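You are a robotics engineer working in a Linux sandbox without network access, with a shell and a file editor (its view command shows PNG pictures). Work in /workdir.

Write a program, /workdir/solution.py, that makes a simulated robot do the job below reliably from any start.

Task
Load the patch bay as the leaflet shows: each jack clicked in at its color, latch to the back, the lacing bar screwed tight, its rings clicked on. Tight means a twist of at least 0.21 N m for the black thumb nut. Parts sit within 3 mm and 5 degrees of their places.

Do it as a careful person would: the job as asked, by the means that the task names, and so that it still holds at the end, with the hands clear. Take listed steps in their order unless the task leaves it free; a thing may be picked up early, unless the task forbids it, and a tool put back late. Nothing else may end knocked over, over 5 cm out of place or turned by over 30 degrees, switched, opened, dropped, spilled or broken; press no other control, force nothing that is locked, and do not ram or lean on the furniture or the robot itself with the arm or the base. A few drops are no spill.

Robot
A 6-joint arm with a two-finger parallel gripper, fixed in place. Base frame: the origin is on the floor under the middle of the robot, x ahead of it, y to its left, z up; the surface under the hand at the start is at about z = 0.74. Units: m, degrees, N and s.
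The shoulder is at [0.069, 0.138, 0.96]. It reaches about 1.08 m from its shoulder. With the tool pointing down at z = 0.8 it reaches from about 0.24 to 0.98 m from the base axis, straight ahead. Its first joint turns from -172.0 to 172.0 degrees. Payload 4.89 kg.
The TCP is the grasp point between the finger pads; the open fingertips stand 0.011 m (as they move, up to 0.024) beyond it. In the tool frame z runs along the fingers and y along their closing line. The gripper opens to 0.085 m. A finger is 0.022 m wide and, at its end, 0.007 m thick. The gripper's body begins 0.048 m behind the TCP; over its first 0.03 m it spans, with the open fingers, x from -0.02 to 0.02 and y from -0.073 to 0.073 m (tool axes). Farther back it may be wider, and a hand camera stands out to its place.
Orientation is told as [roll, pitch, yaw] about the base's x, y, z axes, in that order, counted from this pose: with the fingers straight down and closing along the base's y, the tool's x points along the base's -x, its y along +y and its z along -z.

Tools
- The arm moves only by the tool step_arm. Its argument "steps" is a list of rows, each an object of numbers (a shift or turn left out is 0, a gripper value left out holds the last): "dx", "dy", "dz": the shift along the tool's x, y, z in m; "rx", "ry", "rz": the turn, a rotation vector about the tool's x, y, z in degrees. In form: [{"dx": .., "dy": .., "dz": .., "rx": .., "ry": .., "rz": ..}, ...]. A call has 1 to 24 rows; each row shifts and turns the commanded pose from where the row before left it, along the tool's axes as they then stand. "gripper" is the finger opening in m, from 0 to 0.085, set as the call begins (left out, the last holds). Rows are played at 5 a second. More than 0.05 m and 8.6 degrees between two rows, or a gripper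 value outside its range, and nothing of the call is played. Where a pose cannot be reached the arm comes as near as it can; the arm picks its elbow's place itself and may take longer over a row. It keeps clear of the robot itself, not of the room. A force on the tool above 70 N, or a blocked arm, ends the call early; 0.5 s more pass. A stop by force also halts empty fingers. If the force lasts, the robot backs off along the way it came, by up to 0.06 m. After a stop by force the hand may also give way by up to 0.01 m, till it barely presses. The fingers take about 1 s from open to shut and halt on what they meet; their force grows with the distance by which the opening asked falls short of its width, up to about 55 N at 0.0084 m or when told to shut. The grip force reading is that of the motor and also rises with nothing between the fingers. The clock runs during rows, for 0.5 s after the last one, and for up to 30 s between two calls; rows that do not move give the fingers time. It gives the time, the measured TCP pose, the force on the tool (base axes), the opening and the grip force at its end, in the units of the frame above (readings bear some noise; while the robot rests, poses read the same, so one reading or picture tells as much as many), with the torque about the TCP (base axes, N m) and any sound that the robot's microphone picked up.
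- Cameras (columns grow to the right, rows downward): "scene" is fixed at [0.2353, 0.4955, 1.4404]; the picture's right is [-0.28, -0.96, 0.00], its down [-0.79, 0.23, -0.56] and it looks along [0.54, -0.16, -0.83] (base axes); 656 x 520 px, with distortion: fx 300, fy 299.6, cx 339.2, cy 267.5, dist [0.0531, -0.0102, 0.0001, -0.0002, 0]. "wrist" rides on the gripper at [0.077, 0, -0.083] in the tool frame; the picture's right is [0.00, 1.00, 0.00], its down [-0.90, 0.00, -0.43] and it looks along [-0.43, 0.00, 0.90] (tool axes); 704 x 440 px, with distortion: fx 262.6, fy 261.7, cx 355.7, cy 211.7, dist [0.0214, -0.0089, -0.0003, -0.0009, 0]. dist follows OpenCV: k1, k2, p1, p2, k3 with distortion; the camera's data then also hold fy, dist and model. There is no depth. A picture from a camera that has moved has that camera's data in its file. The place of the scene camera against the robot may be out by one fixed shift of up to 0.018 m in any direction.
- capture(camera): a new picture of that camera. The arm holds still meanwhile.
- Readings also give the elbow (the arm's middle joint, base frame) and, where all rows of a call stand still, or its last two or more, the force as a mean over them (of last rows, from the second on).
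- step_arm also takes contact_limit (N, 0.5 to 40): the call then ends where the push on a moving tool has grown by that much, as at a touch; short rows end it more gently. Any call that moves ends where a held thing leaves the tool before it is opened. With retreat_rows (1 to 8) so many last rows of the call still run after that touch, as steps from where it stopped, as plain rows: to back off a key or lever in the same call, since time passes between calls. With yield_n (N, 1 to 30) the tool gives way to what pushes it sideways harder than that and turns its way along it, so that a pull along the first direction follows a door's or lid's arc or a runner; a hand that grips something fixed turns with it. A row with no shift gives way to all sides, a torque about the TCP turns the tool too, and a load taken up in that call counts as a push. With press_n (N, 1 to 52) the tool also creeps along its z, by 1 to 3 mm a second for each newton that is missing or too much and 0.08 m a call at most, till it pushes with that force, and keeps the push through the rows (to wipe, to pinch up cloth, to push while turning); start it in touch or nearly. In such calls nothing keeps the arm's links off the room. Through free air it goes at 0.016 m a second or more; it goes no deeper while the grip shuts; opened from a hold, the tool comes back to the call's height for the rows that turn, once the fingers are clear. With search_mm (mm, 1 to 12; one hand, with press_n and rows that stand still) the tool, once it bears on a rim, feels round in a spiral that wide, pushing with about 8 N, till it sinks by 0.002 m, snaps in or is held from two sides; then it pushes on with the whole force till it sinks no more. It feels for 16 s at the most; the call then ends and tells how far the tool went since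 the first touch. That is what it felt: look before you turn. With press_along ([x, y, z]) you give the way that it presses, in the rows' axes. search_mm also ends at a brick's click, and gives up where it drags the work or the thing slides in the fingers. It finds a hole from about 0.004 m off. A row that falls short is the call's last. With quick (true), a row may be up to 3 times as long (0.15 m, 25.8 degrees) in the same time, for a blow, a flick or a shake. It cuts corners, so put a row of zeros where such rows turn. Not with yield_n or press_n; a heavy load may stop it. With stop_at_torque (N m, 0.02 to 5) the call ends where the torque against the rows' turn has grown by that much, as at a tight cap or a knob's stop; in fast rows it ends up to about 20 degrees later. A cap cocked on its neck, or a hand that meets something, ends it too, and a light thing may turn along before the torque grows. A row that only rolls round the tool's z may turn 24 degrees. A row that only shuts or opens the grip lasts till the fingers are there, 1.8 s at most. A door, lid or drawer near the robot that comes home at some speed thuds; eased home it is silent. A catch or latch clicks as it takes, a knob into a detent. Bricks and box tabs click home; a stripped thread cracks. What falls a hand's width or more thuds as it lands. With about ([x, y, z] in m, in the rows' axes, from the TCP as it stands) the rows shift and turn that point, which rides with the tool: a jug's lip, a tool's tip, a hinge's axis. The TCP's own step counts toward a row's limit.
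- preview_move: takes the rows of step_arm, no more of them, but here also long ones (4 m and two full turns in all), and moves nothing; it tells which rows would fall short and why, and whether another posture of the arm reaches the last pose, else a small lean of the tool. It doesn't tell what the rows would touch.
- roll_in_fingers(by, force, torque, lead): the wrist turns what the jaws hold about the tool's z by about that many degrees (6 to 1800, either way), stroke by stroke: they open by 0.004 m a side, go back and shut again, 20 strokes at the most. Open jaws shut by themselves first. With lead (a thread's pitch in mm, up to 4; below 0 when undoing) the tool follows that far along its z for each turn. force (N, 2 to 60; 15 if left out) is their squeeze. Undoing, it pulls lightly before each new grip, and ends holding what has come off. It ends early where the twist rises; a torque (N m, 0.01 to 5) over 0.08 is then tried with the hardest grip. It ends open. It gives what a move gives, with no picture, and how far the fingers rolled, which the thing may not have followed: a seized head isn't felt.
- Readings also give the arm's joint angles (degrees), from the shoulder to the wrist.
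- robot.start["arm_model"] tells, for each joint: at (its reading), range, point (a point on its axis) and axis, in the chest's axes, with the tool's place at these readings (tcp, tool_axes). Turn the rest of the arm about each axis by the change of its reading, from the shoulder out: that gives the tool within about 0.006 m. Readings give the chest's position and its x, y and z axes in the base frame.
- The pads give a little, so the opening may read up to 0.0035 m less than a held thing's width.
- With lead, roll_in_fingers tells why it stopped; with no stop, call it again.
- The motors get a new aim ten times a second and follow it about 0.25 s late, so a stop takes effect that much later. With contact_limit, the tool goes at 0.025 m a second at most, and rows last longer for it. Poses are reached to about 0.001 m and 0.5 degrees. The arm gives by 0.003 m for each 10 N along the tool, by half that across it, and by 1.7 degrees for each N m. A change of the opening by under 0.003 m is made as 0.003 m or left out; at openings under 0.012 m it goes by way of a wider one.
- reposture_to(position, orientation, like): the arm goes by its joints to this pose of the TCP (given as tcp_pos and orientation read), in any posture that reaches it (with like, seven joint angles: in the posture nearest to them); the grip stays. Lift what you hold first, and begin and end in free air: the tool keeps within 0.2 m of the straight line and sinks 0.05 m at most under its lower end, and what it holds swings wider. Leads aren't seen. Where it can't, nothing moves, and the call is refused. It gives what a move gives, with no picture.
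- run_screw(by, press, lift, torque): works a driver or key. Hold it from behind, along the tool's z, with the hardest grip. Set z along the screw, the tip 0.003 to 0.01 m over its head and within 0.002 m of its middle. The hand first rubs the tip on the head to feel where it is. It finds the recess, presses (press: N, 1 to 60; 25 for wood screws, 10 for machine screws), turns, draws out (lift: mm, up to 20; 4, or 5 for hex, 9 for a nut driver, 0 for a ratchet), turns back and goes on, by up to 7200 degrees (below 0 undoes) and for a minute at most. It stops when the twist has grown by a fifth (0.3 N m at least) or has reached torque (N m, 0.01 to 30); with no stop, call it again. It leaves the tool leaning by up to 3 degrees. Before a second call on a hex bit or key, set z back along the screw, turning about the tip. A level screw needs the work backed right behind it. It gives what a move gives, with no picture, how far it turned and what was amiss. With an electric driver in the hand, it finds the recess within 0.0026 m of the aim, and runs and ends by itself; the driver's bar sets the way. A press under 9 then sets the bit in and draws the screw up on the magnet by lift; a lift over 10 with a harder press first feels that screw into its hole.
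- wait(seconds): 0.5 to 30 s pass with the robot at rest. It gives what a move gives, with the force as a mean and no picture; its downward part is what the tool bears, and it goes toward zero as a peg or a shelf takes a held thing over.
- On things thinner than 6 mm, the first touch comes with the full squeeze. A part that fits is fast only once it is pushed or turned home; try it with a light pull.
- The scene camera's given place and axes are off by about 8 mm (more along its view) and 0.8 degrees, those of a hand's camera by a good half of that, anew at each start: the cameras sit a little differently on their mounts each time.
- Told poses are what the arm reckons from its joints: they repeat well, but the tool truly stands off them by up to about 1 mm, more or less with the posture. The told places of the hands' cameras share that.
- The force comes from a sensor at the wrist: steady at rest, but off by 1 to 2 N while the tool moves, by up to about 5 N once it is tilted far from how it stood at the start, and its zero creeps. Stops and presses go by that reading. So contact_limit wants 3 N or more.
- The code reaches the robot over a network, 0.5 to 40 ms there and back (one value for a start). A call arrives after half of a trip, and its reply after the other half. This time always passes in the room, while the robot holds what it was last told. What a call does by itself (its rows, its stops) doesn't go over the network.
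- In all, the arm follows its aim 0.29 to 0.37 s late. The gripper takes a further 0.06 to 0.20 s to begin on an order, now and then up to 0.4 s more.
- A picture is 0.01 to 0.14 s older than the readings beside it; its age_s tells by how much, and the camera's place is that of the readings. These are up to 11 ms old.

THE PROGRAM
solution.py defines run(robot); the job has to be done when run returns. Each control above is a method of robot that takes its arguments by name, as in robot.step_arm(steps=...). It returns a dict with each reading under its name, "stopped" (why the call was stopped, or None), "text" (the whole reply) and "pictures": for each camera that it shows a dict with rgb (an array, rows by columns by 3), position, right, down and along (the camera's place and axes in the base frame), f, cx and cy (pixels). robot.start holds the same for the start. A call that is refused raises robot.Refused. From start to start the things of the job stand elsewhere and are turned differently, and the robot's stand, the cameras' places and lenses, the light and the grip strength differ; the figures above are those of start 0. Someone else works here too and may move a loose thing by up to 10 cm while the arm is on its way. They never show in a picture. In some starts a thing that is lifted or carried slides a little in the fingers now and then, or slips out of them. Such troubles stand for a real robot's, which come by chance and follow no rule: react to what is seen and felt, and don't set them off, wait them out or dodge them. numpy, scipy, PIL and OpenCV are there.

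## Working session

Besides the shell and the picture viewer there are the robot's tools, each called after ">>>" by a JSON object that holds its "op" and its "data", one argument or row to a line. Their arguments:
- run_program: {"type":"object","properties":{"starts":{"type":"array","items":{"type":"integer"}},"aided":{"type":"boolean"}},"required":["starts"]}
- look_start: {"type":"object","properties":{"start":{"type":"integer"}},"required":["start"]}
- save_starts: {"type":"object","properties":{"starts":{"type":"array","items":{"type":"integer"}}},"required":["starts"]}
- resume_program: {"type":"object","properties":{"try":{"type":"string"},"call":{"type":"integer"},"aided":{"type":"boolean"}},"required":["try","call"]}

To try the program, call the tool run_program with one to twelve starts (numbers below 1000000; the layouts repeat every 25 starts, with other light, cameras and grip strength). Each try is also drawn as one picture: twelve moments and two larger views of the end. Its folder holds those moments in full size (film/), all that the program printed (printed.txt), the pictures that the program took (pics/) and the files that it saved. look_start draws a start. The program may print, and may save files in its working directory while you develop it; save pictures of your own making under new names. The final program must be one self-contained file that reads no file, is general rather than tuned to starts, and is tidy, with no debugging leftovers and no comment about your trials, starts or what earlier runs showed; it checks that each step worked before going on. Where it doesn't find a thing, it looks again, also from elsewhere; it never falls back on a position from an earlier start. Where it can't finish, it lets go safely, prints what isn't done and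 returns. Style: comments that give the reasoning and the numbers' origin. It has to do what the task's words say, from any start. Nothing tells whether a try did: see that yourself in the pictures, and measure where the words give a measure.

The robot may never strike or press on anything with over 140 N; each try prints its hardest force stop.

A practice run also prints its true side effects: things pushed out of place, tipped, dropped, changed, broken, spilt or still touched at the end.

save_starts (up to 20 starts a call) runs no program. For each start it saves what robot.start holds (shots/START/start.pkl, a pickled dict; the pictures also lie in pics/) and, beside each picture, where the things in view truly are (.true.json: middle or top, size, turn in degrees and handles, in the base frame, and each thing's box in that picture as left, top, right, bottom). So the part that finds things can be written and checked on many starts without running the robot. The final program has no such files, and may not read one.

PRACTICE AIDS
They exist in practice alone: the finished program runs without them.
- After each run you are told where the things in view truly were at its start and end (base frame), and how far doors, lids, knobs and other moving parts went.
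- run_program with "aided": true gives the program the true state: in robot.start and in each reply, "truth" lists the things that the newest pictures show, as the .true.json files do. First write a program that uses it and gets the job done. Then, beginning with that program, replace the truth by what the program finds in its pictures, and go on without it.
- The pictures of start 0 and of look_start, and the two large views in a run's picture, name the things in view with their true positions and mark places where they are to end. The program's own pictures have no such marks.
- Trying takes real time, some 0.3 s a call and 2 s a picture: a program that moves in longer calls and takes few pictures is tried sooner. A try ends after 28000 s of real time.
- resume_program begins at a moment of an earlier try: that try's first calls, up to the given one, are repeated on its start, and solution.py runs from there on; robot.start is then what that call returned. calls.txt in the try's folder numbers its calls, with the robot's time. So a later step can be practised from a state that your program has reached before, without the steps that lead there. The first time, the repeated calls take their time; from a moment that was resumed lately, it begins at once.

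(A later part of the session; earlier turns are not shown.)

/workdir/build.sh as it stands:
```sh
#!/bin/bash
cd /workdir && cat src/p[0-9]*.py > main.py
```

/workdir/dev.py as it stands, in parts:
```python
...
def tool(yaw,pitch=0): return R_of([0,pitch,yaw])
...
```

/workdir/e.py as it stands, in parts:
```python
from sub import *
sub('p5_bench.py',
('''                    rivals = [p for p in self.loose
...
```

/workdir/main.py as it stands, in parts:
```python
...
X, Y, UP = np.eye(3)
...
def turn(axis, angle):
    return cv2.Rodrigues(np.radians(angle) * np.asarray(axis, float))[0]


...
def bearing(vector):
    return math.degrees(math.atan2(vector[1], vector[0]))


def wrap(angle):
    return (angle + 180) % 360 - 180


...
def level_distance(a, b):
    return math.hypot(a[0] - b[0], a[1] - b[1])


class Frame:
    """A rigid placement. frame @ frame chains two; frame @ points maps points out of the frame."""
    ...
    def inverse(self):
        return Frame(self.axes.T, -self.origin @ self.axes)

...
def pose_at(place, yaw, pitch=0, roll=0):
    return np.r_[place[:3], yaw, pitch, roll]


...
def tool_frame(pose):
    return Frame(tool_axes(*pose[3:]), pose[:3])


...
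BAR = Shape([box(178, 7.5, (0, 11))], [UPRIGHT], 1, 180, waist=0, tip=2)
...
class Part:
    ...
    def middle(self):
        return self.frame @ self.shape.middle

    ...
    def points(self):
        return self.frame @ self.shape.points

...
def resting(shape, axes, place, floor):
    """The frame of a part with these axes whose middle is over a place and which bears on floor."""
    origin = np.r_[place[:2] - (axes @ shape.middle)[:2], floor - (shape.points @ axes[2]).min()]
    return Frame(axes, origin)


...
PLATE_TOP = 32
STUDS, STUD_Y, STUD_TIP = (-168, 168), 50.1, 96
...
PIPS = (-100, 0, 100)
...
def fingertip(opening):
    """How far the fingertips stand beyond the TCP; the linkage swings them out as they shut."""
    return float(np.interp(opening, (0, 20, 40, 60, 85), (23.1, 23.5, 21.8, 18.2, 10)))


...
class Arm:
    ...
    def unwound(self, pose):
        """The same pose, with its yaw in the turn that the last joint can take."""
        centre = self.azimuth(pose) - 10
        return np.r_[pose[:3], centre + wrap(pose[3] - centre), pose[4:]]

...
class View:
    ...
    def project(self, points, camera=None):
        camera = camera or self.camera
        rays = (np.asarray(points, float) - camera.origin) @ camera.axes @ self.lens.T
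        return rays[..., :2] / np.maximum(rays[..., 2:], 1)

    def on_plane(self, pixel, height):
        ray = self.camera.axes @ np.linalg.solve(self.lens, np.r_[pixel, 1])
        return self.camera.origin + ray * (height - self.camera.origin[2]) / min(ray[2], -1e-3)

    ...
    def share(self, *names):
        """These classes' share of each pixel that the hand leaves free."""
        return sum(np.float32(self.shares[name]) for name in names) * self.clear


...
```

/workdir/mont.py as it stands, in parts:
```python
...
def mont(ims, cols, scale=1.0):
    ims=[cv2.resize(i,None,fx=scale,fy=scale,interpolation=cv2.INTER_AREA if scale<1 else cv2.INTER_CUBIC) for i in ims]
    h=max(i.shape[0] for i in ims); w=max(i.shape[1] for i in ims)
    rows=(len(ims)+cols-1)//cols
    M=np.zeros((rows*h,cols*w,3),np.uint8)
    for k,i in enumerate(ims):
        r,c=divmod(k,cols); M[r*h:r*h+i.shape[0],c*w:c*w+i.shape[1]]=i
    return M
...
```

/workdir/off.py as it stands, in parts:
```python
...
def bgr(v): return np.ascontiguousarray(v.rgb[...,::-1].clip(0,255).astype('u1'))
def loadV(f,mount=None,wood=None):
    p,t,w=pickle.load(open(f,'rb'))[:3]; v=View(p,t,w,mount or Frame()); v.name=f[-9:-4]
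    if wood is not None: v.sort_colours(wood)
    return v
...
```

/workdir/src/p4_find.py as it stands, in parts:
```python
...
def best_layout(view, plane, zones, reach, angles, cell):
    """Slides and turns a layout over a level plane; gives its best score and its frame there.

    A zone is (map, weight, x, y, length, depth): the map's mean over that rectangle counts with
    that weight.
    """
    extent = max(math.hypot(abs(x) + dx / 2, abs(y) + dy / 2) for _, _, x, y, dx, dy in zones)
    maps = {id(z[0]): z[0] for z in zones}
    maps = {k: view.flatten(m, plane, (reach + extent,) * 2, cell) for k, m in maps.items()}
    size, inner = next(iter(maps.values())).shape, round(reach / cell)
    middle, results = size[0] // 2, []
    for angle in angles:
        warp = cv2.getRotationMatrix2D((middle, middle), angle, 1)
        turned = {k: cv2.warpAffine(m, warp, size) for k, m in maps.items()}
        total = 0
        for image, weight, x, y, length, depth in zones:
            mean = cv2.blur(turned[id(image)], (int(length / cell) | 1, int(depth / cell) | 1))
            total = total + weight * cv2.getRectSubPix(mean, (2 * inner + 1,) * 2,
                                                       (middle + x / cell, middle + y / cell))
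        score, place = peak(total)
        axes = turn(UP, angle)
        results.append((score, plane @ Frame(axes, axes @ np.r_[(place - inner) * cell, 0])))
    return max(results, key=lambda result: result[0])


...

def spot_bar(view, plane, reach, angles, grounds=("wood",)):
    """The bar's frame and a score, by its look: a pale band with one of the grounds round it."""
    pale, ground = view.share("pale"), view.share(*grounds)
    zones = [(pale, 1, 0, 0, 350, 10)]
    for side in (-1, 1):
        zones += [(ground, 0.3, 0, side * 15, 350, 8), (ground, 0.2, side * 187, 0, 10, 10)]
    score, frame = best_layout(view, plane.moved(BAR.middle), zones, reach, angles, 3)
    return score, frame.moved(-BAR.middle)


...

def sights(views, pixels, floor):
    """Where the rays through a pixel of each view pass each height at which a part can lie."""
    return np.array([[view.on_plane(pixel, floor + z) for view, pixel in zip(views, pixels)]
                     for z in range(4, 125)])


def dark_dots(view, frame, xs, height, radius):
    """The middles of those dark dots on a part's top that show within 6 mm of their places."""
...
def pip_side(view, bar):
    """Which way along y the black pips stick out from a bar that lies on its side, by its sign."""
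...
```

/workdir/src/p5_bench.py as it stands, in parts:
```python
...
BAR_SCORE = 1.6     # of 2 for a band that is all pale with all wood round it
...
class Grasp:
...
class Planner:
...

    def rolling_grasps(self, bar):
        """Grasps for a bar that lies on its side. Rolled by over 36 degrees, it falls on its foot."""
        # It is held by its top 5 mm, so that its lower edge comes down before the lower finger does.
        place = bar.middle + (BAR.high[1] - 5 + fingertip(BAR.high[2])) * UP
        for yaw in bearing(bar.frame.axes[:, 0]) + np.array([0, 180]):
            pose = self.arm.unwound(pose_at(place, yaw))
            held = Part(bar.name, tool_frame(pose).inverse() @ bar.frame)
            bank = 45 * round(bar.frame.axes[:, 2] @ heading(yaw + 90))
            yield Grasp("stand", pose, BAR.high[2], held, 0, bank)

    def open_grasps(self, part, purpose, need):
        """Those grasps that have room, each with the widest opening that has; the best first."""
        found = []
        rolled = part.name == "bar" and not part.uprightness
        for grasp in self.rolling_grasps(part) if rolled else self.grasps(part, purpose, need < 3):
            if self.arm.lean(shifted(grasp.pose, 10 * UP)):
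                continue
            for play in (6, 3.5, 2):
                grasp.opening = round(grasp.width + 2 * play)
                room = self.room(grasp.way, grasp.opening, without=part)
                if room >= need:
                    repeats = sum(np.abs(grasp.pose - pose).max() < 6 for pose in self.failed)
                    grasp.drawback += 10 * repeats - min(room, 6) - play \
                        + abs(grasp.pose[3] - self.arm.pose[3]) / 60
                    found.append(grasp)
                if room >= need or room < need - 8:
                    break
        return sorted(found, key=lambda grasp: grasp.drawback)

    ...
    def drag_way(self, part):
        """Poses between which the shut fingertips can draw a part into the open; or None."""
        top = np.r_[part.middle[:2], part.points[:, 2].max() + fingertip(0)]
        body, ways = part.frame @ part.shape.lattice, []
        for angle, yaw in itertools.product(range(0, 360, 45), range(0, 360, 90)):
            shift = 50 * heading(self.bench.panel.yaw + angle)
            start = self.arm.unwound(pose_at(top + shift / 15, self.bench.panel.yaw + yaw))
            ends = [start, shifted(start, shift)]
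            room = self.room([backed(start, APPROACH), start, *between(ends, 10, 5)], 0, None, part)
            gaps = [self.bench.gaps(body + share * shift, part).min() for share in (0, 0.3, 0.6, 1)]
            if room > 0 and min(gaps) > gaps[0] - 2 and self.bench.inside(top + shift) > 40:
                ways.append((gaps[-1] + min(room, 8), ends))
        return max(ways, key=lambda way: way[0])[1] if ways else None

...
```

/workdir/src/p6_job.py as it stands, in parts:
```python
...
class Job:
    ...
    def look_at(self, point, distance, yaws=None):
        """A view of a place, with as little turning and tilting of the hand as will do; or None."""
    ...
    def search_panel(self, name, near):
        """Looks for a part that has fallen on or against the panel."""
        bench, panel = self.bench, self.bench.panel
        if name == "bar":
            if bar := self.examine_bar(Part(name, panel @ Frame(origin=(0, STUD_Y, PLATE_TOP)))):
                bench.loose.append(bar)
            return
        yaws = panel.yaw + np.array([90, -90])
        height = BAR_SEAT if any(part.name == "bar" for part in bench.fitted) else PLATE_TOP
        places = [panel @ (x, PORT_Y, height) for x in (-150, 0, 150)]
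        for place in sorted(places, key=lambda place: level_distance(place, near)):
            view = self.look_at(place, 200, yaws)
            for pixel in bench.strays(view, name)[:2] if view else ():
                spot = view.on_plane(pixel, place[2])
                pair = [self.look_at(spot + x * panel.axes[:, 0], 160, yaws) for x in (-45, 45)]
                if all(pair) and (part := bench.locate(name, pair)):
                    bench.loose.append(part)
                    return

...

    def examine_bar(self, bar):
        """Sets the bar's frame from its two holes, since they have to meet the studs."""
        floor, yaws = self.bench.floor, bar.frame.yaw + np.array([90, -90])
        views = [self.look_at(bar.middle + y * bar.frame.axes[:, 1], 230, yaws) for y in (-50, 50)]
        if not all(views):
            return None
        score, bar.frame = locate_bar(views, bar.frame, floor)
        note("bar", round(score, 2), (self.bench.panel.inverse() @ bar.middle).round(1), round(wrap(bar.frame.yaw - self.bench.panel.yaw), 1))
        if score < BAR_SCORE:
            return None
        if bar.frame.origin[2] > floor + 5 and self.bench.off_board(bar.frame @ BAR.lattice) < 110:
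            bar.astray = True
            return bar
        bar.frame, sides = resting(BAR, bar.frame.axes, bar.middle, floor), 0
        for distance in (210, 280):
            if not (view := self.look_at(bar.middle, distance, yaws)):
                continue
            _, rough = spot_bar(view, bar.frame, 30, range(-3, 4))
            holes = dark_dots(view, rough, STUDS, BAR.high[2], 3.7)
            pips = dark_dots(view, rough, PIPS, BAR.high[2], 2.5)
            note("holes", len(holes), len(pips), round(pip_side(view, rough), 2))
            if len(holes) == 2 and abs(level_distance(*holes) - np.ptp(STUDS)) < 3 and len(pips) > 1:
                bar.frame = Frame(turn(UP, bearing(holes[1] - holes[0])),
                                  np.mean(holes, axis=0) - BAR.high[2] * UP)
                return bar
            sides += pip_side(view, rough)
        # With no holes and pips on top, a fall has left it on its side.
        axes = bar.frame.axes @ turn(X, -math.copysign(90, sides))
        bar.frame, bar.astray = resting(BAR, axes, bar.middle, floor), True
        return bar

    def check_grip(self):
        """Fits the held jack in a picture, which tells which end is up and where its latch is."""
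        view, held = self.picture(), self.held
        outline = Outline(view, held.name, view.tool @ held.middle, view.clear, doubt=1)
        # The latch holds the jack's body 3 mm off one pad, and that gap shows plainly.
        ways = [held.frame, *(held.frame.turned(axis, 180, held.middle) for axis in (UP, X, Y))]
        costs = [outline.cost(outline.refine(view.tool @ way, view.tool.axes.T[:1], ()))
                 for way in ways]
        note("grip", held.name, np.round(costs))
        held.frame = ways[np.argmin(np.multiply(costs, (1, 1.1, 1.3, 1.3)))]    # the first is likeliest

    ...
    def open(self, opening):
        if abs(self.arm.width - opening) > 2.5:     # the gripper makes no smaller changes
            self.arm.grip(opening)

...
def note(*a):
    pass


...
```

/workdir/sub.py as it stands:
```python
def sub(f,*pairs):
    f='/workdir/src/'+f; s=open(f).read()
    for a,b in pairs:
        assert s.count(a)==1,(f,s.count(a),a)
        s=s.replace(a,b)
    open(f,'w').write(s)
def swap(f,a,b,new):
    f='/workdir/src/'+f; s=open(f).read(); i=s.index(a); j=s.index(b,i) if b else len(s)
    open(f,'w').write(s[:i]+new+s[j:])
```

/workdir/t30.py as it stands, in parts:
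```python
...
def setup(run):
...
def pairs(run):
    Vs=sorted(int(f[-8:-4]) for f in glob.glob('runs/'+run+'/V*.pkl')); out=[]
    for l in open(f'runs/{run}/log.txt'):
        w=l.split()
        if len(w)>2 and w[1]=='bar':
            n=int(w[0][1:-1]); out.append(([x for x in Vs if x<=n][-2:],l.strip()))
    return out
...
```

View /workdir/v/a.png

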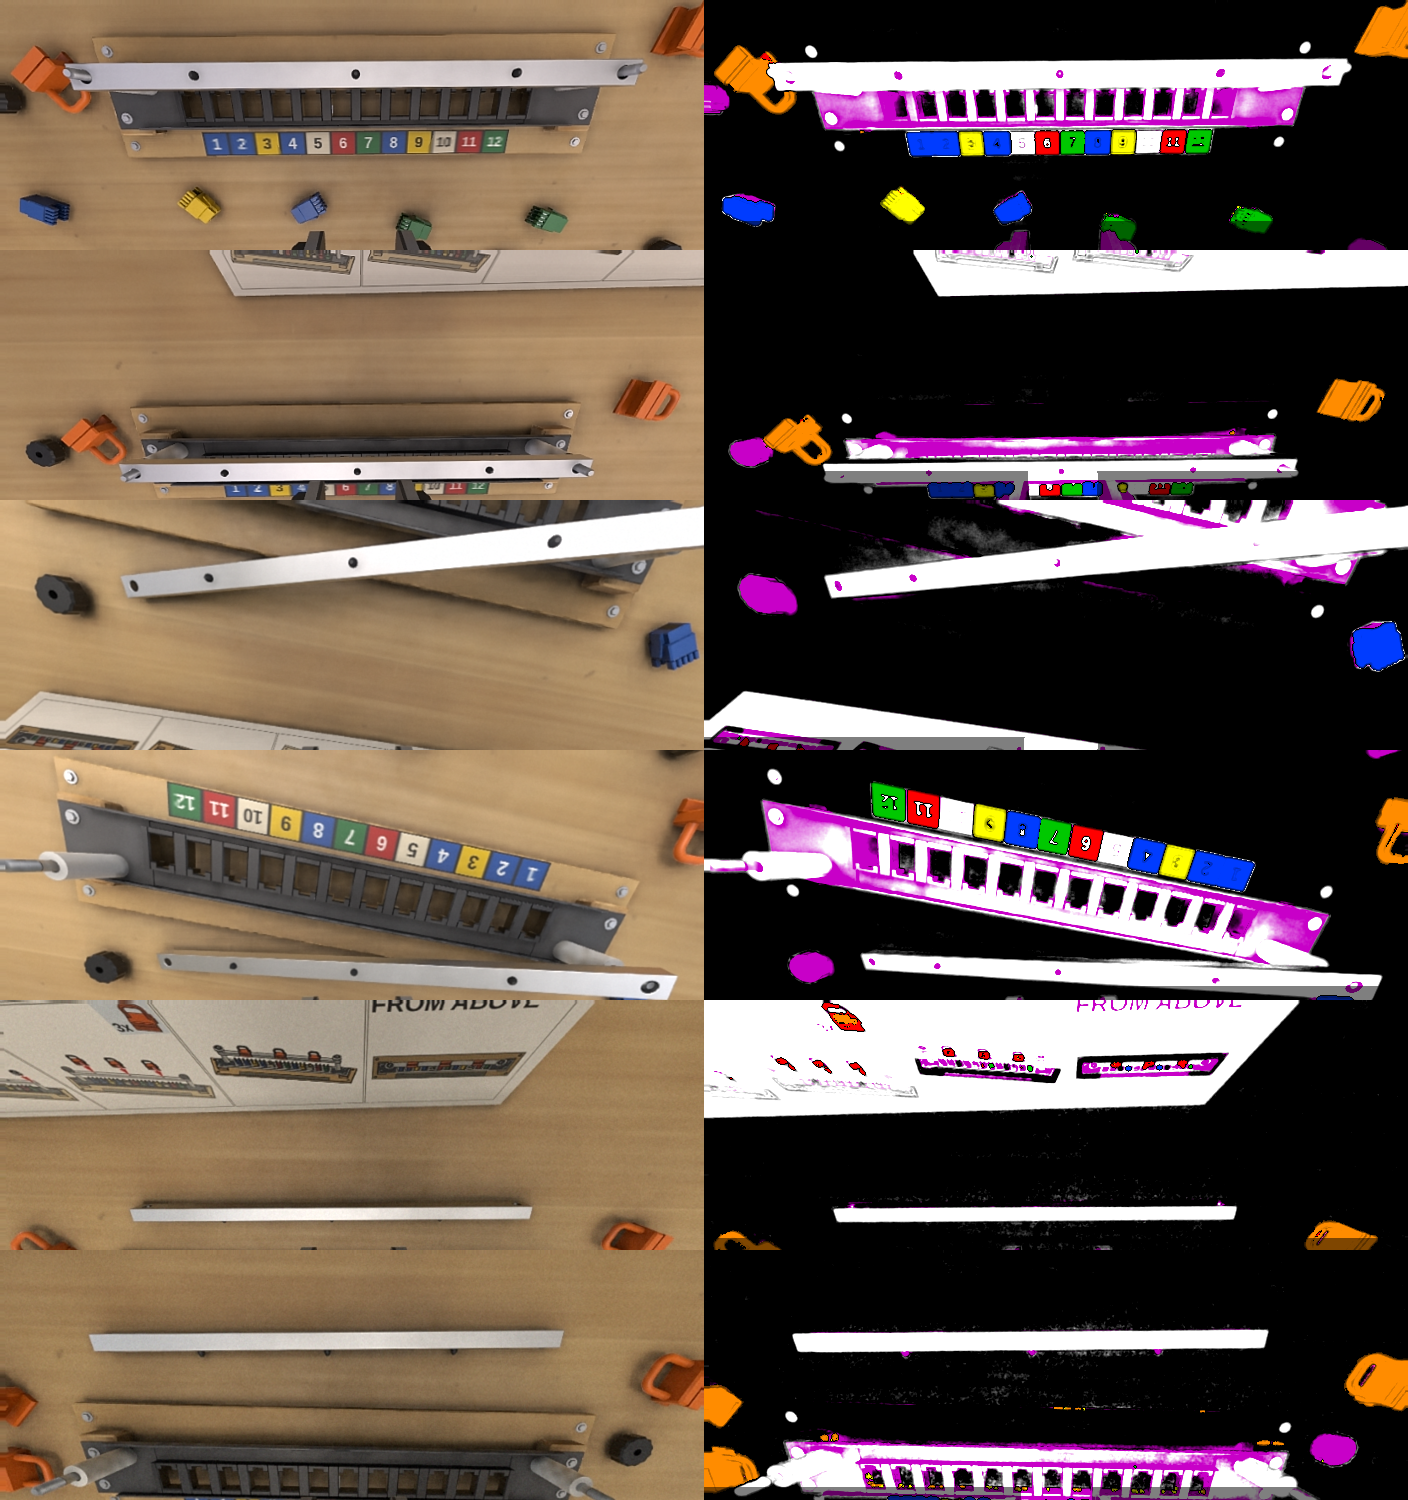

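```bash
cd /workdir && python - <<'E'
from sub import *
swap('p4_find.py','def spot_bar(','def sights(','''def spot_bar(view, bar, reach, angles, cluttered=False):
    """The bar's frame near a given one, and a score, by its top: a pale band with wood round it."""
    band, ground = view.share("pale"), view.share("wood")
    if cluttered:       # the plate can shine palely too, but is never white
        band, ground = view.share("pale", "white") / 2, view.clear - view.share("white")
    zones = [(band, 1, 0, 0, 350, 10)]
    for side in (-1, 1):
        zones += [(ground, 0.3, 0, side * 12, 350, 8), (ground, 0.2, side * 187, 0, 10, 10)]
    top = Frame(origin=BAR.high[2] * UP)
    score, frame = best_layout(view, bar @ top, zones, reach, angles, 3 if reach > 30 else 1.5)
    return score, frame @ top.inverse()


def locate_bar(views, bar, floor):
    """The bar's frame and a score from views to both sides of it, which tell its ends' heights."""
    for reach, angles in ((100, range(-30, 31, 2)), (30, range(-3, 4)), (15, (-0.5, 0, 0.5))):
        scores, frames = zip(*(spot_bar(view, bar, reach, angles, True) for view in views))
        ends = []
        for top in ((x, 0, BAR.high[2]) for x in (-130, 130)):
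            rays = sights(views, [view.project(f @ top) for view, f in zip(views, frames)], floor)
            ends.append(rays[np.abs((rays[:, 0] - rays[:, 1]) @ bar.axes[:, 1]).argmin()].mean(0))
        slope = math.degrees(math.atan2(ends[1][2] - ends[0][2], level_distance(*ends)))
        axes = turn(UP, bearing(ends[1] - ends[0])) @ turn(Y, -slope)
        bar = Frame(axes, np.mean(ends, axis=0) - BAR.high[2] * axes[:, 2])
    return min(scores), bar


''')
sub('p4_find.py',('"""Slides and turns a layout over a level plane;','"""Slides and turns a layout over a plane;'))
swap('p5_bench.py','    def rolling_grasps(','    def open_grasps(','''    def righting_grasps(self, bar):
        """Grasps for a fallen bar. On its side, it needs a roll of 36 degrees to fall on its foot."""
        axes = bar.frame.axes
        height, width = abs(axes[2] @ np.ptp(BAR.corners, axis=0) * 0 + 0), 0
        for yaw in bearing(axes[:, 0]) + np.array([0, 180]):
            pass

''')
swap('p5_bench.py','    def righting_grasps(','    def open_grasps(','''    def righting_grasps(self, bar):
        """Grasps by the middle of a fallen bar, with the turns of the hand that set it level."""
        # On its side it is held by the top 5 mm, so that in a roll its lower edge comes down before
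        # the lower finger does. Once rolled by 36 degrees, it falls on its foot.
        width, rise = (2 * BAR.high[1], -1) if bar.uprightness else (BAR.high[2], BAR.high[1] - 5)
        for yaw in bearing(bar.frame.axes[:, 0]) + np.array([0, 180]):
            pose = self.arm.unwound(pose_at(bar.middle + (rise + fingertip(width)) * UP, yaw))
            held = Part(bar.name, tool_frame(pose).inverse() @ bar.frame)
            along, across, _ = bar.frame.axes[:, 2] @ turn(UP, yaw)
            yield Grasp("stand", pose, width, held, -math.degrees(math.asin(along)), 45 * round(across))

''')
sub('p5_bench.py',
('''        rolled = part.name == "bar" and not part.uprightness\n''','''        fallen = part.name == "bar" and part.astray\n'''),
("self.rolling_grasps(part) if rolled else","self.righting_grasps(part) if fallen else"),
("        top = np.r_[part.middle[:2], part.points[:, 2].max() + fingertip(0)]\n","        top = np.r_[part.middle[:2], part.points[:, 2].max() + fingertip(0)]\n"))
swap('p6_job.py','    def examine_bar(','    def check_grip(','''    def examine_bar(self, bar):
        """Looks at the bar till it is clear how it lies. Gives it as it then shows, or None."""
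        bench = self.bench
        if self.find_holes(bar, 210):
            return bar
        yaws = bar.frame.yaw + np.array([90, -90])
        views = [self.look_at(bar.middle + y * bar.frame.axes[:, 1], 260, yaws) for y in (-45, 45)]
        score, bar.frame = locate_bar(views, bar.frame, bench.floor) if all(views) else (0, bar.frame)
        note("bar", round(score, 2), (self.bench.panel.inverse() @ bar.middle).round(1), round(wrap(bar.frame.yaw - self.bench.panel.yaw), 1), bar.frame.axes[2, 0].round(2))
        if score < BAR_SCORE - 0.15:
            return None
        if bar.points[:, 2].max() < bench.floor + 20:       # on the board its top is 23 mm high
            bar.frame = resting(BAR, turn(UP, bar.frame.yaw), bar.middle, bench.floor)
            if self.find_holes(bar, 280) or self.find_holes(bar, 230):
                return bar
            # With no holes and pips on top, a fall has left it on its side.
            roll = -math.copysign(90, sum(pip_side(view, bar.frame) for view in views))
            bar.frame = resting(BAR, bar.frame.axes @ turn(X, roll), bar.middle, bench.floor)
        bar.astray = True
        return bar

    def find_holes(self, bar, distance):
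        """Sets the frame of a bar on the table from its holes, which have to meet the studs."""
        view = self.look_at(bar.middle, distance, bar.frame.yaw + np.array([90, -90]))
        if not view:
            return False
        level = resting(BAR, bar.frame.axes, bar.middle, self.bench.floor)
        _, rough = spot_bar(view, spot_bar(view, level, 120, range(-15, 16))[1], 10, (-0.5, 0, 0.5))
        holes = dark_dots(view, rough, STUDS, BAR.high[2], 3.7)
        pips = dark_dots(view, rough, PIPS, BAR.high[2], 2.5)
        note("holes", len(holes), len(pips))
        if len(holes) < 2 or len(pips) < 2 or abs(level_distance(*holes) - np.ptp(STUDS)) > 3:
            return False
        bar.frame = Frame(turn(UP, bearing(holes[1] - holes[0])), np.mean(holes, 0) - BAR.high[2] * UP)
        return True

''')
sub('p6_job.py',("origin=(0, STUD_Y, PLATE_TOP)))):","origin=(0, STUD_Y, 50)))):"))
E
./build.sh; cat > t31.py <<'E'
from t30 import *
import sys
for run in sys.argv[1:]:
    mount,wood,b=setup(run); P=b.panel
    print(run,[l.split('TRUE')[1][:22] for l in open(f'runs/{run}/log.txt') if 'TRUE' in l])
    for ns,l in pairs(run)[:9]:
        V=[loadV(f'runs/{run}/V%04d.pkl'%n,mount,wood) for n in ns]
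        c=np.mean([v.on_plane((355,120),b.floor+30) for v in V],0)
        s,f=locate_bar(V,Frame(turn(UP,V[0].tool.yaw+90),c),b.floor)
        print('  ',ns,round(s,2),(P.inverse()@(f@(0,0,11))).round(1),round(wrap(f.yaw-P.yaw+90)%180-90,1),f.axes[2,0].round(2))
E
python t31.py 038_start0 038_start15 038_start18 038_start2 038_start7
```

```text
038_start0 [' [ 0.6 49.5 82.8] [0.3']
   [68, 70] 1.91 [-88.3 134.2   9. ] 6.6 0.04
   [88, 90] 1.33 [-6.3 50.5 72.5] -0.4 0.03
   [121, 123] 1.48 [-4.4 48.2 74.5] -0.4 0.03
   [196, 198] 1.5 [-5.2 48.6 77. ] -0.2 0.04
038_start15 [' [ 0.  49.4 81.6] [0.3']
   [75, 77] 1.94 [ -2.7 117.9  11. ] 0.2 0.0
   [95, 97] 1.58 [-5.2 49.2 81. ] 0.0 0.0
   [120, 123] 1.52 [-6.4 47.3 76. ] -0.5 0.02
   [182, 185] 1.54 [-2.3 48.9 80. ] 0.4 -0.01
038_start18 [' [-8.1 84.2 52.6] [0.3']
   [70, 72] 1.96 [-64.7 156.4  12. ] -2.1 0.0
   [83, 85] 1.96 [  0.9 160.4  12. ] 7.5 0.0
   [103, 105] 1.61 [-5.5 85.7 49.5] 10.7 -0.25
   [122, 124] 1.31 [20.7 97.8 46. ] 12.6 0.21
   [128, 130] 1.65 [-7.  89.2 52. ] 13.9 0.21
   [134, 136] 1.63 [ 1.2 92.4 51. ] 13.4 0.25
   [140, 142] 1.63 [ 0.3 91.6 52. ] 13.3 0.24
   [146, 148] 1.62 [-0.2 91.4 53. ] 13.1 0.23
   [152, 154] 1.62 [ 0.7 92.  52.5] 13.4 0.24
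038_start2 [' [-16.8 145.3   7.8] [', ' [ -8.3 134.    6.8] [', ' [181.9 136.5   6.8] [']
   [80, 82] 1.96 [-21.  146.9  11. ] 4.0 0.0
   [100, 102] 1.95 [-14.6 145.8  12. ] 5.4 0.0
   [113, 115] 1.96 [ 60.  160.4  11. ] 10.9 0.0
   [125, 127] 1.95 [-18.8 160.5  11. ] 16.6 0.0
   [144, 146] 1.01 [-65.1  90.6   4. ] 0.9 0.0
   [165, 167] 1.99 [ -8.7 136.2  14.5] 1.5 -0.02
   [180, 182] 2.0 [ -8.  139.2  14. ] 1.6 0.01
   [194, 196] 1.99 [ -8.6 157.8  14.5] 1.9 0.02
   [207, 209] 1.99 [ 61. 160.  15.] 11.2 0.0
038_start7 [' [-1.3 49.1 82.4] [0.3']
   [75, 77] 1.95 [-20.6 178.6  11. ] 2.2 0.0
   [91, 93] 1.94 [-21.  178.6  11. ] 1.9 0.0
   [111, 113] 1.49 [-0.6 48.9 72.5] 0.2 -0.06
   [135, 137] 1.48 [-9.1 48.9 73. ] 0.0 0.03
   [202, 204] 1.48 [ 3.5 49.3 76. ] 0.1 -0.02
```

```bash
cd /workdir && sed -i 's|        band, ground = view.share("pale", "white") / 2, view.clear - view.share("white")|        band, ground = view.share("white"), view.clear - view.share("white")|' src/p4_find.py && ./build.sh && python t31.py 038_start0 038_start15 038_start18 038_start2 038_start7 | cut -c1-70; python - <<'E'
from t30 import *
ims=[]
for run,ns in (('038_start0',(88,90,121,123)),('038_start7',(111,113,135,137))):
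    mount,wood,b=setup(run)
    for n in ns:
        v=loadV(f'runs/{run}/V%04d.pkl'%n,mount,wood); ims+=[bgr(v)[:260],cv2.cvtColor(np.uint8(255*v.share('white')),cv2.COLOR_GRAY2BGR)[:260]]
cv2.imwrite('v/a.png',mont(ims,4,0.55))
E
```

```text
038_start0 [' [ 0.6 49.5 82.8] [0.3']
   [68, 70] 1.91 [-88.3 134.2   9. ] 6.6 0.04
   [88, 90] 1.31 [-5.3 50.1 74.5] -0.3 0.02
   [121, 123] 1.46 [-5.5 48.3 74.5] -0.4 0.03
   [196, 198] 1.58 [ 1.3 48.9 79. ] 0.1 0.01
038_start15 [' [ 0.  49.4 81.6] [0.3']
   [75, 77] 1.94 [ -2.7 117.9  11. ] 0.2 0.0
   [95, 97] 1.58 [-5.2 49.2 81. ] 0.0 0.0
   [120, 123] 1.49 [-7.1 47.6 77.5] -0.5 0.02
   [182, 185] 1.54 [-0.9 48.9 80. ] 0.4 -0.01
038_start18 [' [-8.1 84.2 52.6] [0.3']
   [70, 72] 1.95 [-64.1 156.4  12. ] -2.1 0.0
   [83, 85] 1.95 [  0.9 160.4  12. ] 7.5 0.0
   [103, 105] 1.61 [-4.  85.9 48.5] 10.4 -0.27
   [122, 124] 1.31 [20.7 97.7 46. ] 12.6 0.21
   [128, 130] 1.65 [-6.5 89.3 52.5] 13.8 0.21
   [134, 136] 1.62 [ 0.1 92.  51. ] 13.6 0.23
   [140, 142] 1.62 [ 0.6 91.7 52. ] 13.3 0.24
   [146, 148] 1.62 [ 0.9 91.7 52.5] 13.4 0.24
   [152, 154] 1.62 [ 0.7 92.  52.5] 13.4 0.24
038_start2 [' [-16.8 145.3   7.8] [', ' [ -8.3 134.    6.8] [', ' [181
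   [80, 82] 1.95 [-21.  146.9  11. ] 4.0 0.0
   [100, 102] 1.95 [-14.6 145.7  12. ] 5.4 0.0
   [113, 115] 1.95 [ 60.  160.4  11. ] 10.9 0.0
   [125, 127] 1.95 [-18.9 160.5  11. ] 16.6 0.0
   [144, 146] 1.02 [-59.2  66.   56. ] -4.4 0.21
   [165, 167] 1.99 [ -8.7 136.1  14.5] 1.5 -0.02
   [180, 182] 2.0 [ -8.  139.2  14. ] 1.6 0.01
   [194, 196] 1.99 [ -8.6 157.8  14.5] 1.9 0.02
   [207, 209] 1.99 [ 61.  159.9  15. ] 11.2 0.0
038_start7 [' [-1.3 49.1 82.4] [0.3']
   [75, 77] 1.94 [-20.6 178.6  11. ] 2.2 0.0
   [91, 93] 1.93 [-20.6 178.6  11. ] 1.9 0.0
   [111, 113] 1.47 [ 1.1 49.1 76. ] 0.1 -0.04
   [135, 137] 1.46 [-9.4 49.2 75.5] 0.2 0.02
   [202, 204] 1.45 [-4.4 49.3 76. ] 0.2 -0.02
```

View /workdir/v/a.png

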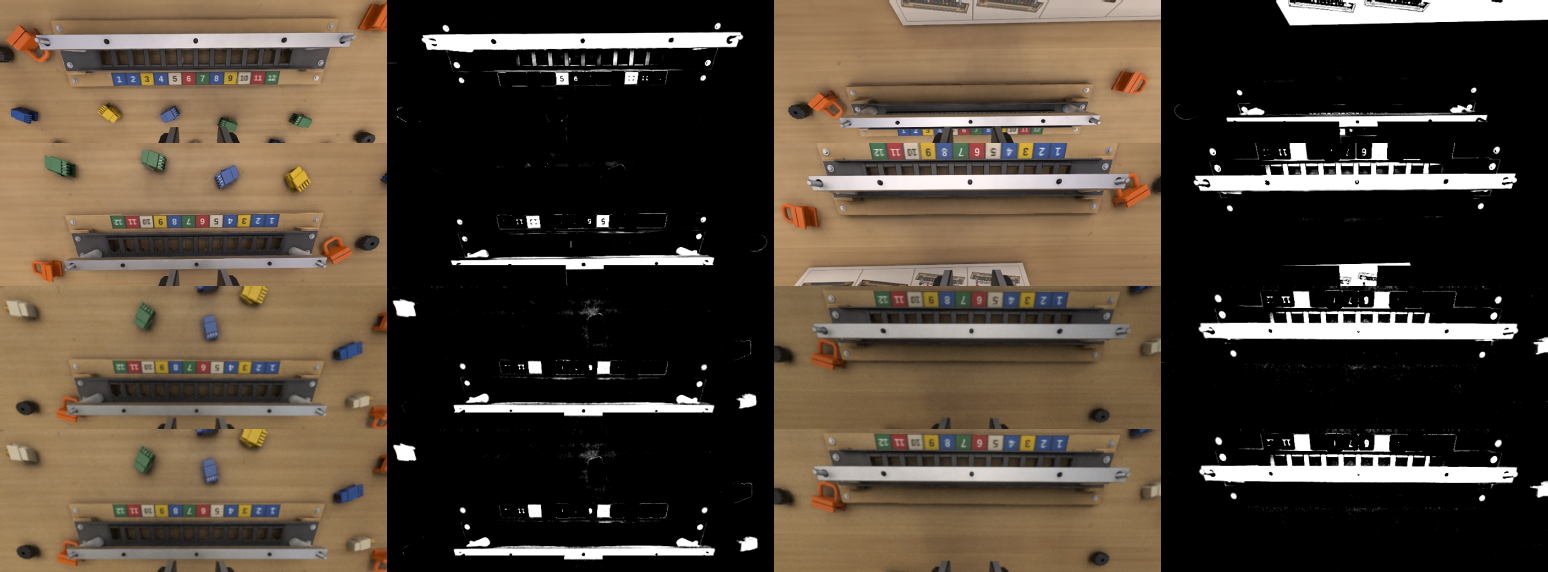

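```bash
cd /workdir; ls; wc -l src/* src_036/*; cat cfg.json; cat build.sh; diff -r src src_036 | head -400
```

```text
__pycache__
ba.py
base0.py
build.sh
cal0.npy
cal0.py
cfg.json
crop.py
dev.py
devrun.py
diffs.py
e.py
geo.py
he0.npy
kin0.py
lg.py
main.py
main_old.py
meas.py
mont.py
off.py
pics
runs
shots
show.py
solution.py
src
src_036
start0
stats.py
sub.py
t1.py
t10.py
t11.py
t12.py
t13.py
t14.py
t15.py
t16.py
t17.py
t18.py
t19.py
t2.py
t20.py
t21.py
t22.py
t23.py
t24.py
t25.py
t26.py
t27.py
t28.py
t29.py
t3.py
t30.py
t31.py
t4.py
t5.py
t6.py
t7.py
t8.py
t9.py
v
x_bar.py
x_ring.py
x_tip.py
   263 src/p1_geometry.py
   186 src/p2_arm.py
   153 src/p3_view.py
   340 src/p4_find.py
   406 src/p5_bench.py
   557 src/p6_job.py
   263 src_036/p1_geometry.py
   186 src_036/p2_arm.py
   153 src_036/p3_view.py
   317 src_036/p4_find.py
   392 src_036/p5_bench.py
   529 src_036/p6_job.py
  3745 total
{"exp":"x_bar.py","n":4}
#!/bin/bash
cd /workdir && cat src/p[0-9]*.py > main.py
diff -r src/p4_find.py src_036/p4_find.py
6c6
<     """Slides and turns a layout over a plane; gives its best score and its frame there.
---
>     """Slides and turns a layout over a level plane; gives its best score and its frame there.
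160,165c160,163
< def spot_bar(view, bar, reach, angles, cluttered=False):
<     """The bar's frame near a given one, and a score, by its top: a pale band with wood round it."""
<     band, ground = view.share("pale"), view.share("wood")
<     if cluttered:       # the plate can shine palely too, but is never white
<         band, ground = view.share("white"), view.clear - view.share("white")
<     zones = [(band, 1, 0, 0, 350, 10)]
---
> def spot_bar(view, plane, reach, angles):
>     """The bar's frame and a score, by its look: a pale band with wood round it."""
>     pale, wood = view.share("pale"), view.share("wood")
>     zones = [(pale, 1, 0, 0, 350, 10)]
167,190c165,167
<         zones += [(ground, 0.3, 0, side * 12, 350, 8), (ground, 0.2, side * 187, 0, 10, 10)]
<     top = Frame(origin=BAR.high[2] * UP)
<     score, frame = best_layout(view, bar @ top, zones, reach, angles, 3 if reach > 30 else 1.5)
<     return score, frame @ top.inverse()
< 
< 
< def locate_bar(views, bar, floor):
<     """The bar's frame and a score from views to both sides of it, which tell its ends' heights."""
<     for reach, angles in ((100, range(-30, 31, 2)), (30, range(-3, 4)), (15, (-0.5, 0, 0.5))):
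<         scores, frames = zip(*(spot_bar(view, bar, reach, angles, True) for view in views))
<         ends = []
<         for top in ((x, 0, BAR.high[2]) for x in (-130, 130)):
<             rays = sights(views, [view.project(f @ top) for view, f in zip(views, frames)], floor)
<             ends.append(rays[np.abs((rays[:, 0] - rays[:, 1]) @ bar.axes[:, 1]).argmin()].mean(0))
<         slope = math.degrees(math.atan2(ends[1][2] - ends[0][2], level_distance(*ends)))
<         axes = turn(UP, bearing(ends[1] - ends[0])) @ turn(Y, -slope)
<         bar = Frame(axes, np.mean(ends, axis=0) - BAR.high[2] * axes[:, 2])
<     return min(scores), bar
< 
< 
< def sights(views, pixels, floor):
<     """Where the rays through a pixel of each view pass each height at which a part can lie."""
<     return np.array([[view.on_plane(pixel, floor + z) for view, pixel in zip(views, pixels)]
<                      for z in range(4, 125)])
---
>         zones += [(wood, 0.3, 0, side * 15, 350, 8), (wood, 0.2, side * 187, 0, 10, 10)]
>     score, frame = best_layout(view, plane.moved(BAR.high[2] * UP), zones, reach, angles, 3)
>     return score, frame.moved(-BAR.high[2] * UP)
diff -r src/p5_bench.py src_036/p5_bench.py
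158a159
>         heights = self.floor + np.arange(5, 125, 2)
160c161
<             ends = sights(views, pixels, self.floor)
---
>             ends = np.array([[v.on_plane(p, z) for v, p in zip(views, pixels)] for z in heights])
312,316c313,316
<     def righting_grasps(self, bar):
<         """Grasps by the middle of a fallen bar, with the turns of the hand that set it level."""
<         # On its side it is held by the top 5 mm, so that in a roll its lower edge comes down before
<         # the lower finger does. Once rolled by 36 degrees, it falls on its foot.
<         width, rise = (2 * BAR.high[1], -1) if bar.uprightness else (BAR.high[2], BAR.high[1] - 5)
---
>     def rolling_grasps(self, bar):
>         """Grasps for a bar that lies on its side. Rolled by over 36 degrees, it falls on its foot."""
>         # It is held by its top 5 mm, so that its lower edge comes down before the lower finger does.
>         place = bar.middle + (BAR.high[1] - 5 + fingertip(BAR.high[2])) * UP
318c318
<             pose = self.arm.unwound(pose_at(bar.middle + (rise + fingertip(width)) * UP, yaw))
---
>             pose = self.arm.unwound(pose_at(place, yaw))
320,321c320,321
<             along, across, _ = bar.frame.axes[:, 2] @ turn(UP, yaw)
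<             yield Grasp("stand", pose, width, held, -math.degrees(math.asin(along)), 45 * round(across))
---
>             bank = 45 * round(bar.frame.axes[:, 2] @ heading(yaw + 90))
>             yield Grasp("stand", pose, BAR.high[2], held, 0, bank)
326,327c326,327
<         fallen = part.name == "bar" and part.astray
<         for grasp in self.righting_grasps(part) if fallen else self.grasps(part, purpose, need < 3):
---
>         rolled = part.name == "bar" and part.astray
>         for grasp in self.rolling_grasps(part) if rolled else self.grasps(part, purpose, need < 3):
383,396d382
< 
<     def drag_way(self, part):
<         """Poses between which the shut fingertips can draw a part into the open; or None."""
<         top = np.r_[part.middle[:2], part.points[:, 2].max() + fingertip(0)]
<         body, ways = part.frame @ part.shape.lattice, []
<         for angle, yaw in itertools.product(range(0, 360, 45), range(0, 360, 90)):
<             shift = 50 * heading(self.bench.panel.yaw + angle)
<             start = self.arm.unwound(pose_at(top + shift / 15, self.bench.panel.yaw + yaw))
<             ends = [start, shifted(start, shift)]
<             room = self.room([backed(start, APPROACH), start, *between(ends, 10, 5)], 0, None, part)
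<             gaps = [self.bench.gaps(body + share * shift, part).min() for share in (0, 0.3, 0.6, 1)]
<             if room > 0 and min(gaps) > gaps[0] - 2 and self.bench.inside(top + shift) > 40:
<                 ways.append((gaps[-1] + min(room, 8), ends))
<         return max(ways, key=lambda way: way[0])[1] if ways else None
diff -r src/p6_job.py src_036/p6_job.py
114,117d113
<         if name == "bar":
<             if bar := self.examine_bar(Part(name, panel @ Frame(origin=(0, STUD_Y, 50)))):
<                 bench.loose.append(bar)
<             return
142c138
<                 if bench.off_board(near) < 100:
---
>                 if bench.off_board(near) < 100 and name != "bar":
150c146,147
<             yield self.search_panel(name, bench.panel.origin)
---
>             if name != "bar":
>                 yield self.search_panel(name, bench.panel.origin)
188,200c185,196
<         """Looks at the bar till it is clear how it lies. Gives it as it then shows, or None."""
<         bench = self.bench
<         if self.find_holes(bar, 210):
<             return bar
<         yaws = bar.frame.yaw + np.array([90, -90])
<         views = [self.look_at(bar.middle + y * bar.frame.axes[:, 1], 260, yaws) for y in (-45, 45)]
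<         score, bar.frame = locate_bar(views, bar.frame, bench.floor) if all(views) else (0, bar.frame)
<         note("bar", round(score, 2), (self.bench.panel.inverse() @ bar.middle).round(1), round(wrap(bar.frame.yaw - self.bench.panel.yaw), 1), bar.frame.axes[2, 0].round(2))
<         if score < BAR_SCORE - 0.15:
<             return None
<         if bar.points[:, 2].max() < bench.floor + 20:       # on the board its top is 23 mm high
<             bar.frame = resting(BAR, turn(UP, bar.frame.yaw), bar.middle, bench.floor)
<             if self.find_holes(bar, 280) or self.find_holes(bar, 230):
---
>         """Sets the bar's frame from its two holes, since they have to meet the studs."""
>         sides = []
>         for distance, yaws in ((210, (90, -90)), (280, (90, -90)), (230, (90,)), (230, (-90,))):
>             if not (view := self.look_at(bar.middle, distance, bar.frame.yaw + np.array(yaws))):
>                 continue
>             score, rough = spot_bar(view, bar.frame, 120, range(-15, 16))
>             holes = dark_dots(view, rough, STUDS, BAR.high[2], 3.7)
>             pips = dark_dots(view, rough, PIPS, BAR.high[2], 2.5)
>             note("bar", round(score, 2), len(holes), len(pips), round(pip_side(view, rough), 2))
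>             if len(holes) == 2 and abs(level_distance(*holes) - np.ptp(STUDS)) < 3 and len(pips) > 1:
>                 bar.frame = Frame(turn(UP, bearing(holes[1] - holes[0])),
>                                   np.mean(holes, axis=0) - BAR.high[2] * UP)
202,205c198,205
<             # With no holes and pips on top, a fall has left it on its side.
<             roll = -math.copysign(90, sum(pip_side(view, bar.frame) for view in views))
<             bar.frame = resting(BAR, bar.frame.axes @ turn(X, roll), bar.middle, bench.floor)
<         bar.astray = True
---
>             if score > BAR_SCORE:
>                 bar.frame = rough
>                 sides.append(pip_side(view, rough))
>         if len(sides) < 2:
>             return None
>         # With no holes and pips on top, a fall has left it on its side.
>         axes = bar.frame.axes @ turn(X, -math.copysign(90, sum(sides)))
>         bar.frame, bar.astray = resting(BAR, axes, bar.middle, self.bench.floor), True
208,222d207
<     def find_holes(self, bar, distance):
<         """Sets the frame of a bar on the table from its holes, which have to meet the studs."""
<         view = self.look_at(bar.middle, distance, bar.frame.yaw + np.array([90, -90]))
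<         if not view:
<             return False
<         level = resting(BAR, bar.frame.axes, bar.middle, self.bench.floor)
<         _, rough = spot_bar(view, spot_bar(view, level, 120, range(-15, 16))[1], 10, (-0.5, 0, 0.5))
<         holes = dark_dots(view, rough, STUDS, BAR.high[2], 3.7)
<         pips = dark_dots(view, rough, PIPS, BAR.high[2], 2.5)
<         note("holes", len(holes), len(pips))
<         if len(holes) < 2 or len(pips) < 2 or abs(level_distance(*holes) - np.ptp(STUDS)) > 3:
<             return False
<         bar.frame = Frame(turn(UP, bearing(holes[1] - holes[0])), np.mean(holes, 0) - BAR.high[2] * UP)
<         return True
< 
252,253d236
<         if blocked and part.astray and self.over(grasp.pose) < 4:   # that is what it lies on
<             blocked = arm.move(backed(arm.pose, 2))
288,297d270
<     def drag(self, part):
<         """Draws a part out of a tight place by pressing on its top."""
<         arm, way = self.arm, self.planner.drag_way(part)
<         note("drag", part.name, way and np.round(way))
<         if way:
<             self.open(0)
<             self.travel(backed(way[0], APPROACH))
<             if arm.feel(backed(way[0], -6), 6):
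<                 arm.move(at_height(way[1], arm.pose[2]), step=5, contact_limit=25)
< 
362,363c335
<         self.drag(parts[0])
<         raise Trouble("there was no room to take the part")
---
>         raise Trouble("there is no room to take the part")
```

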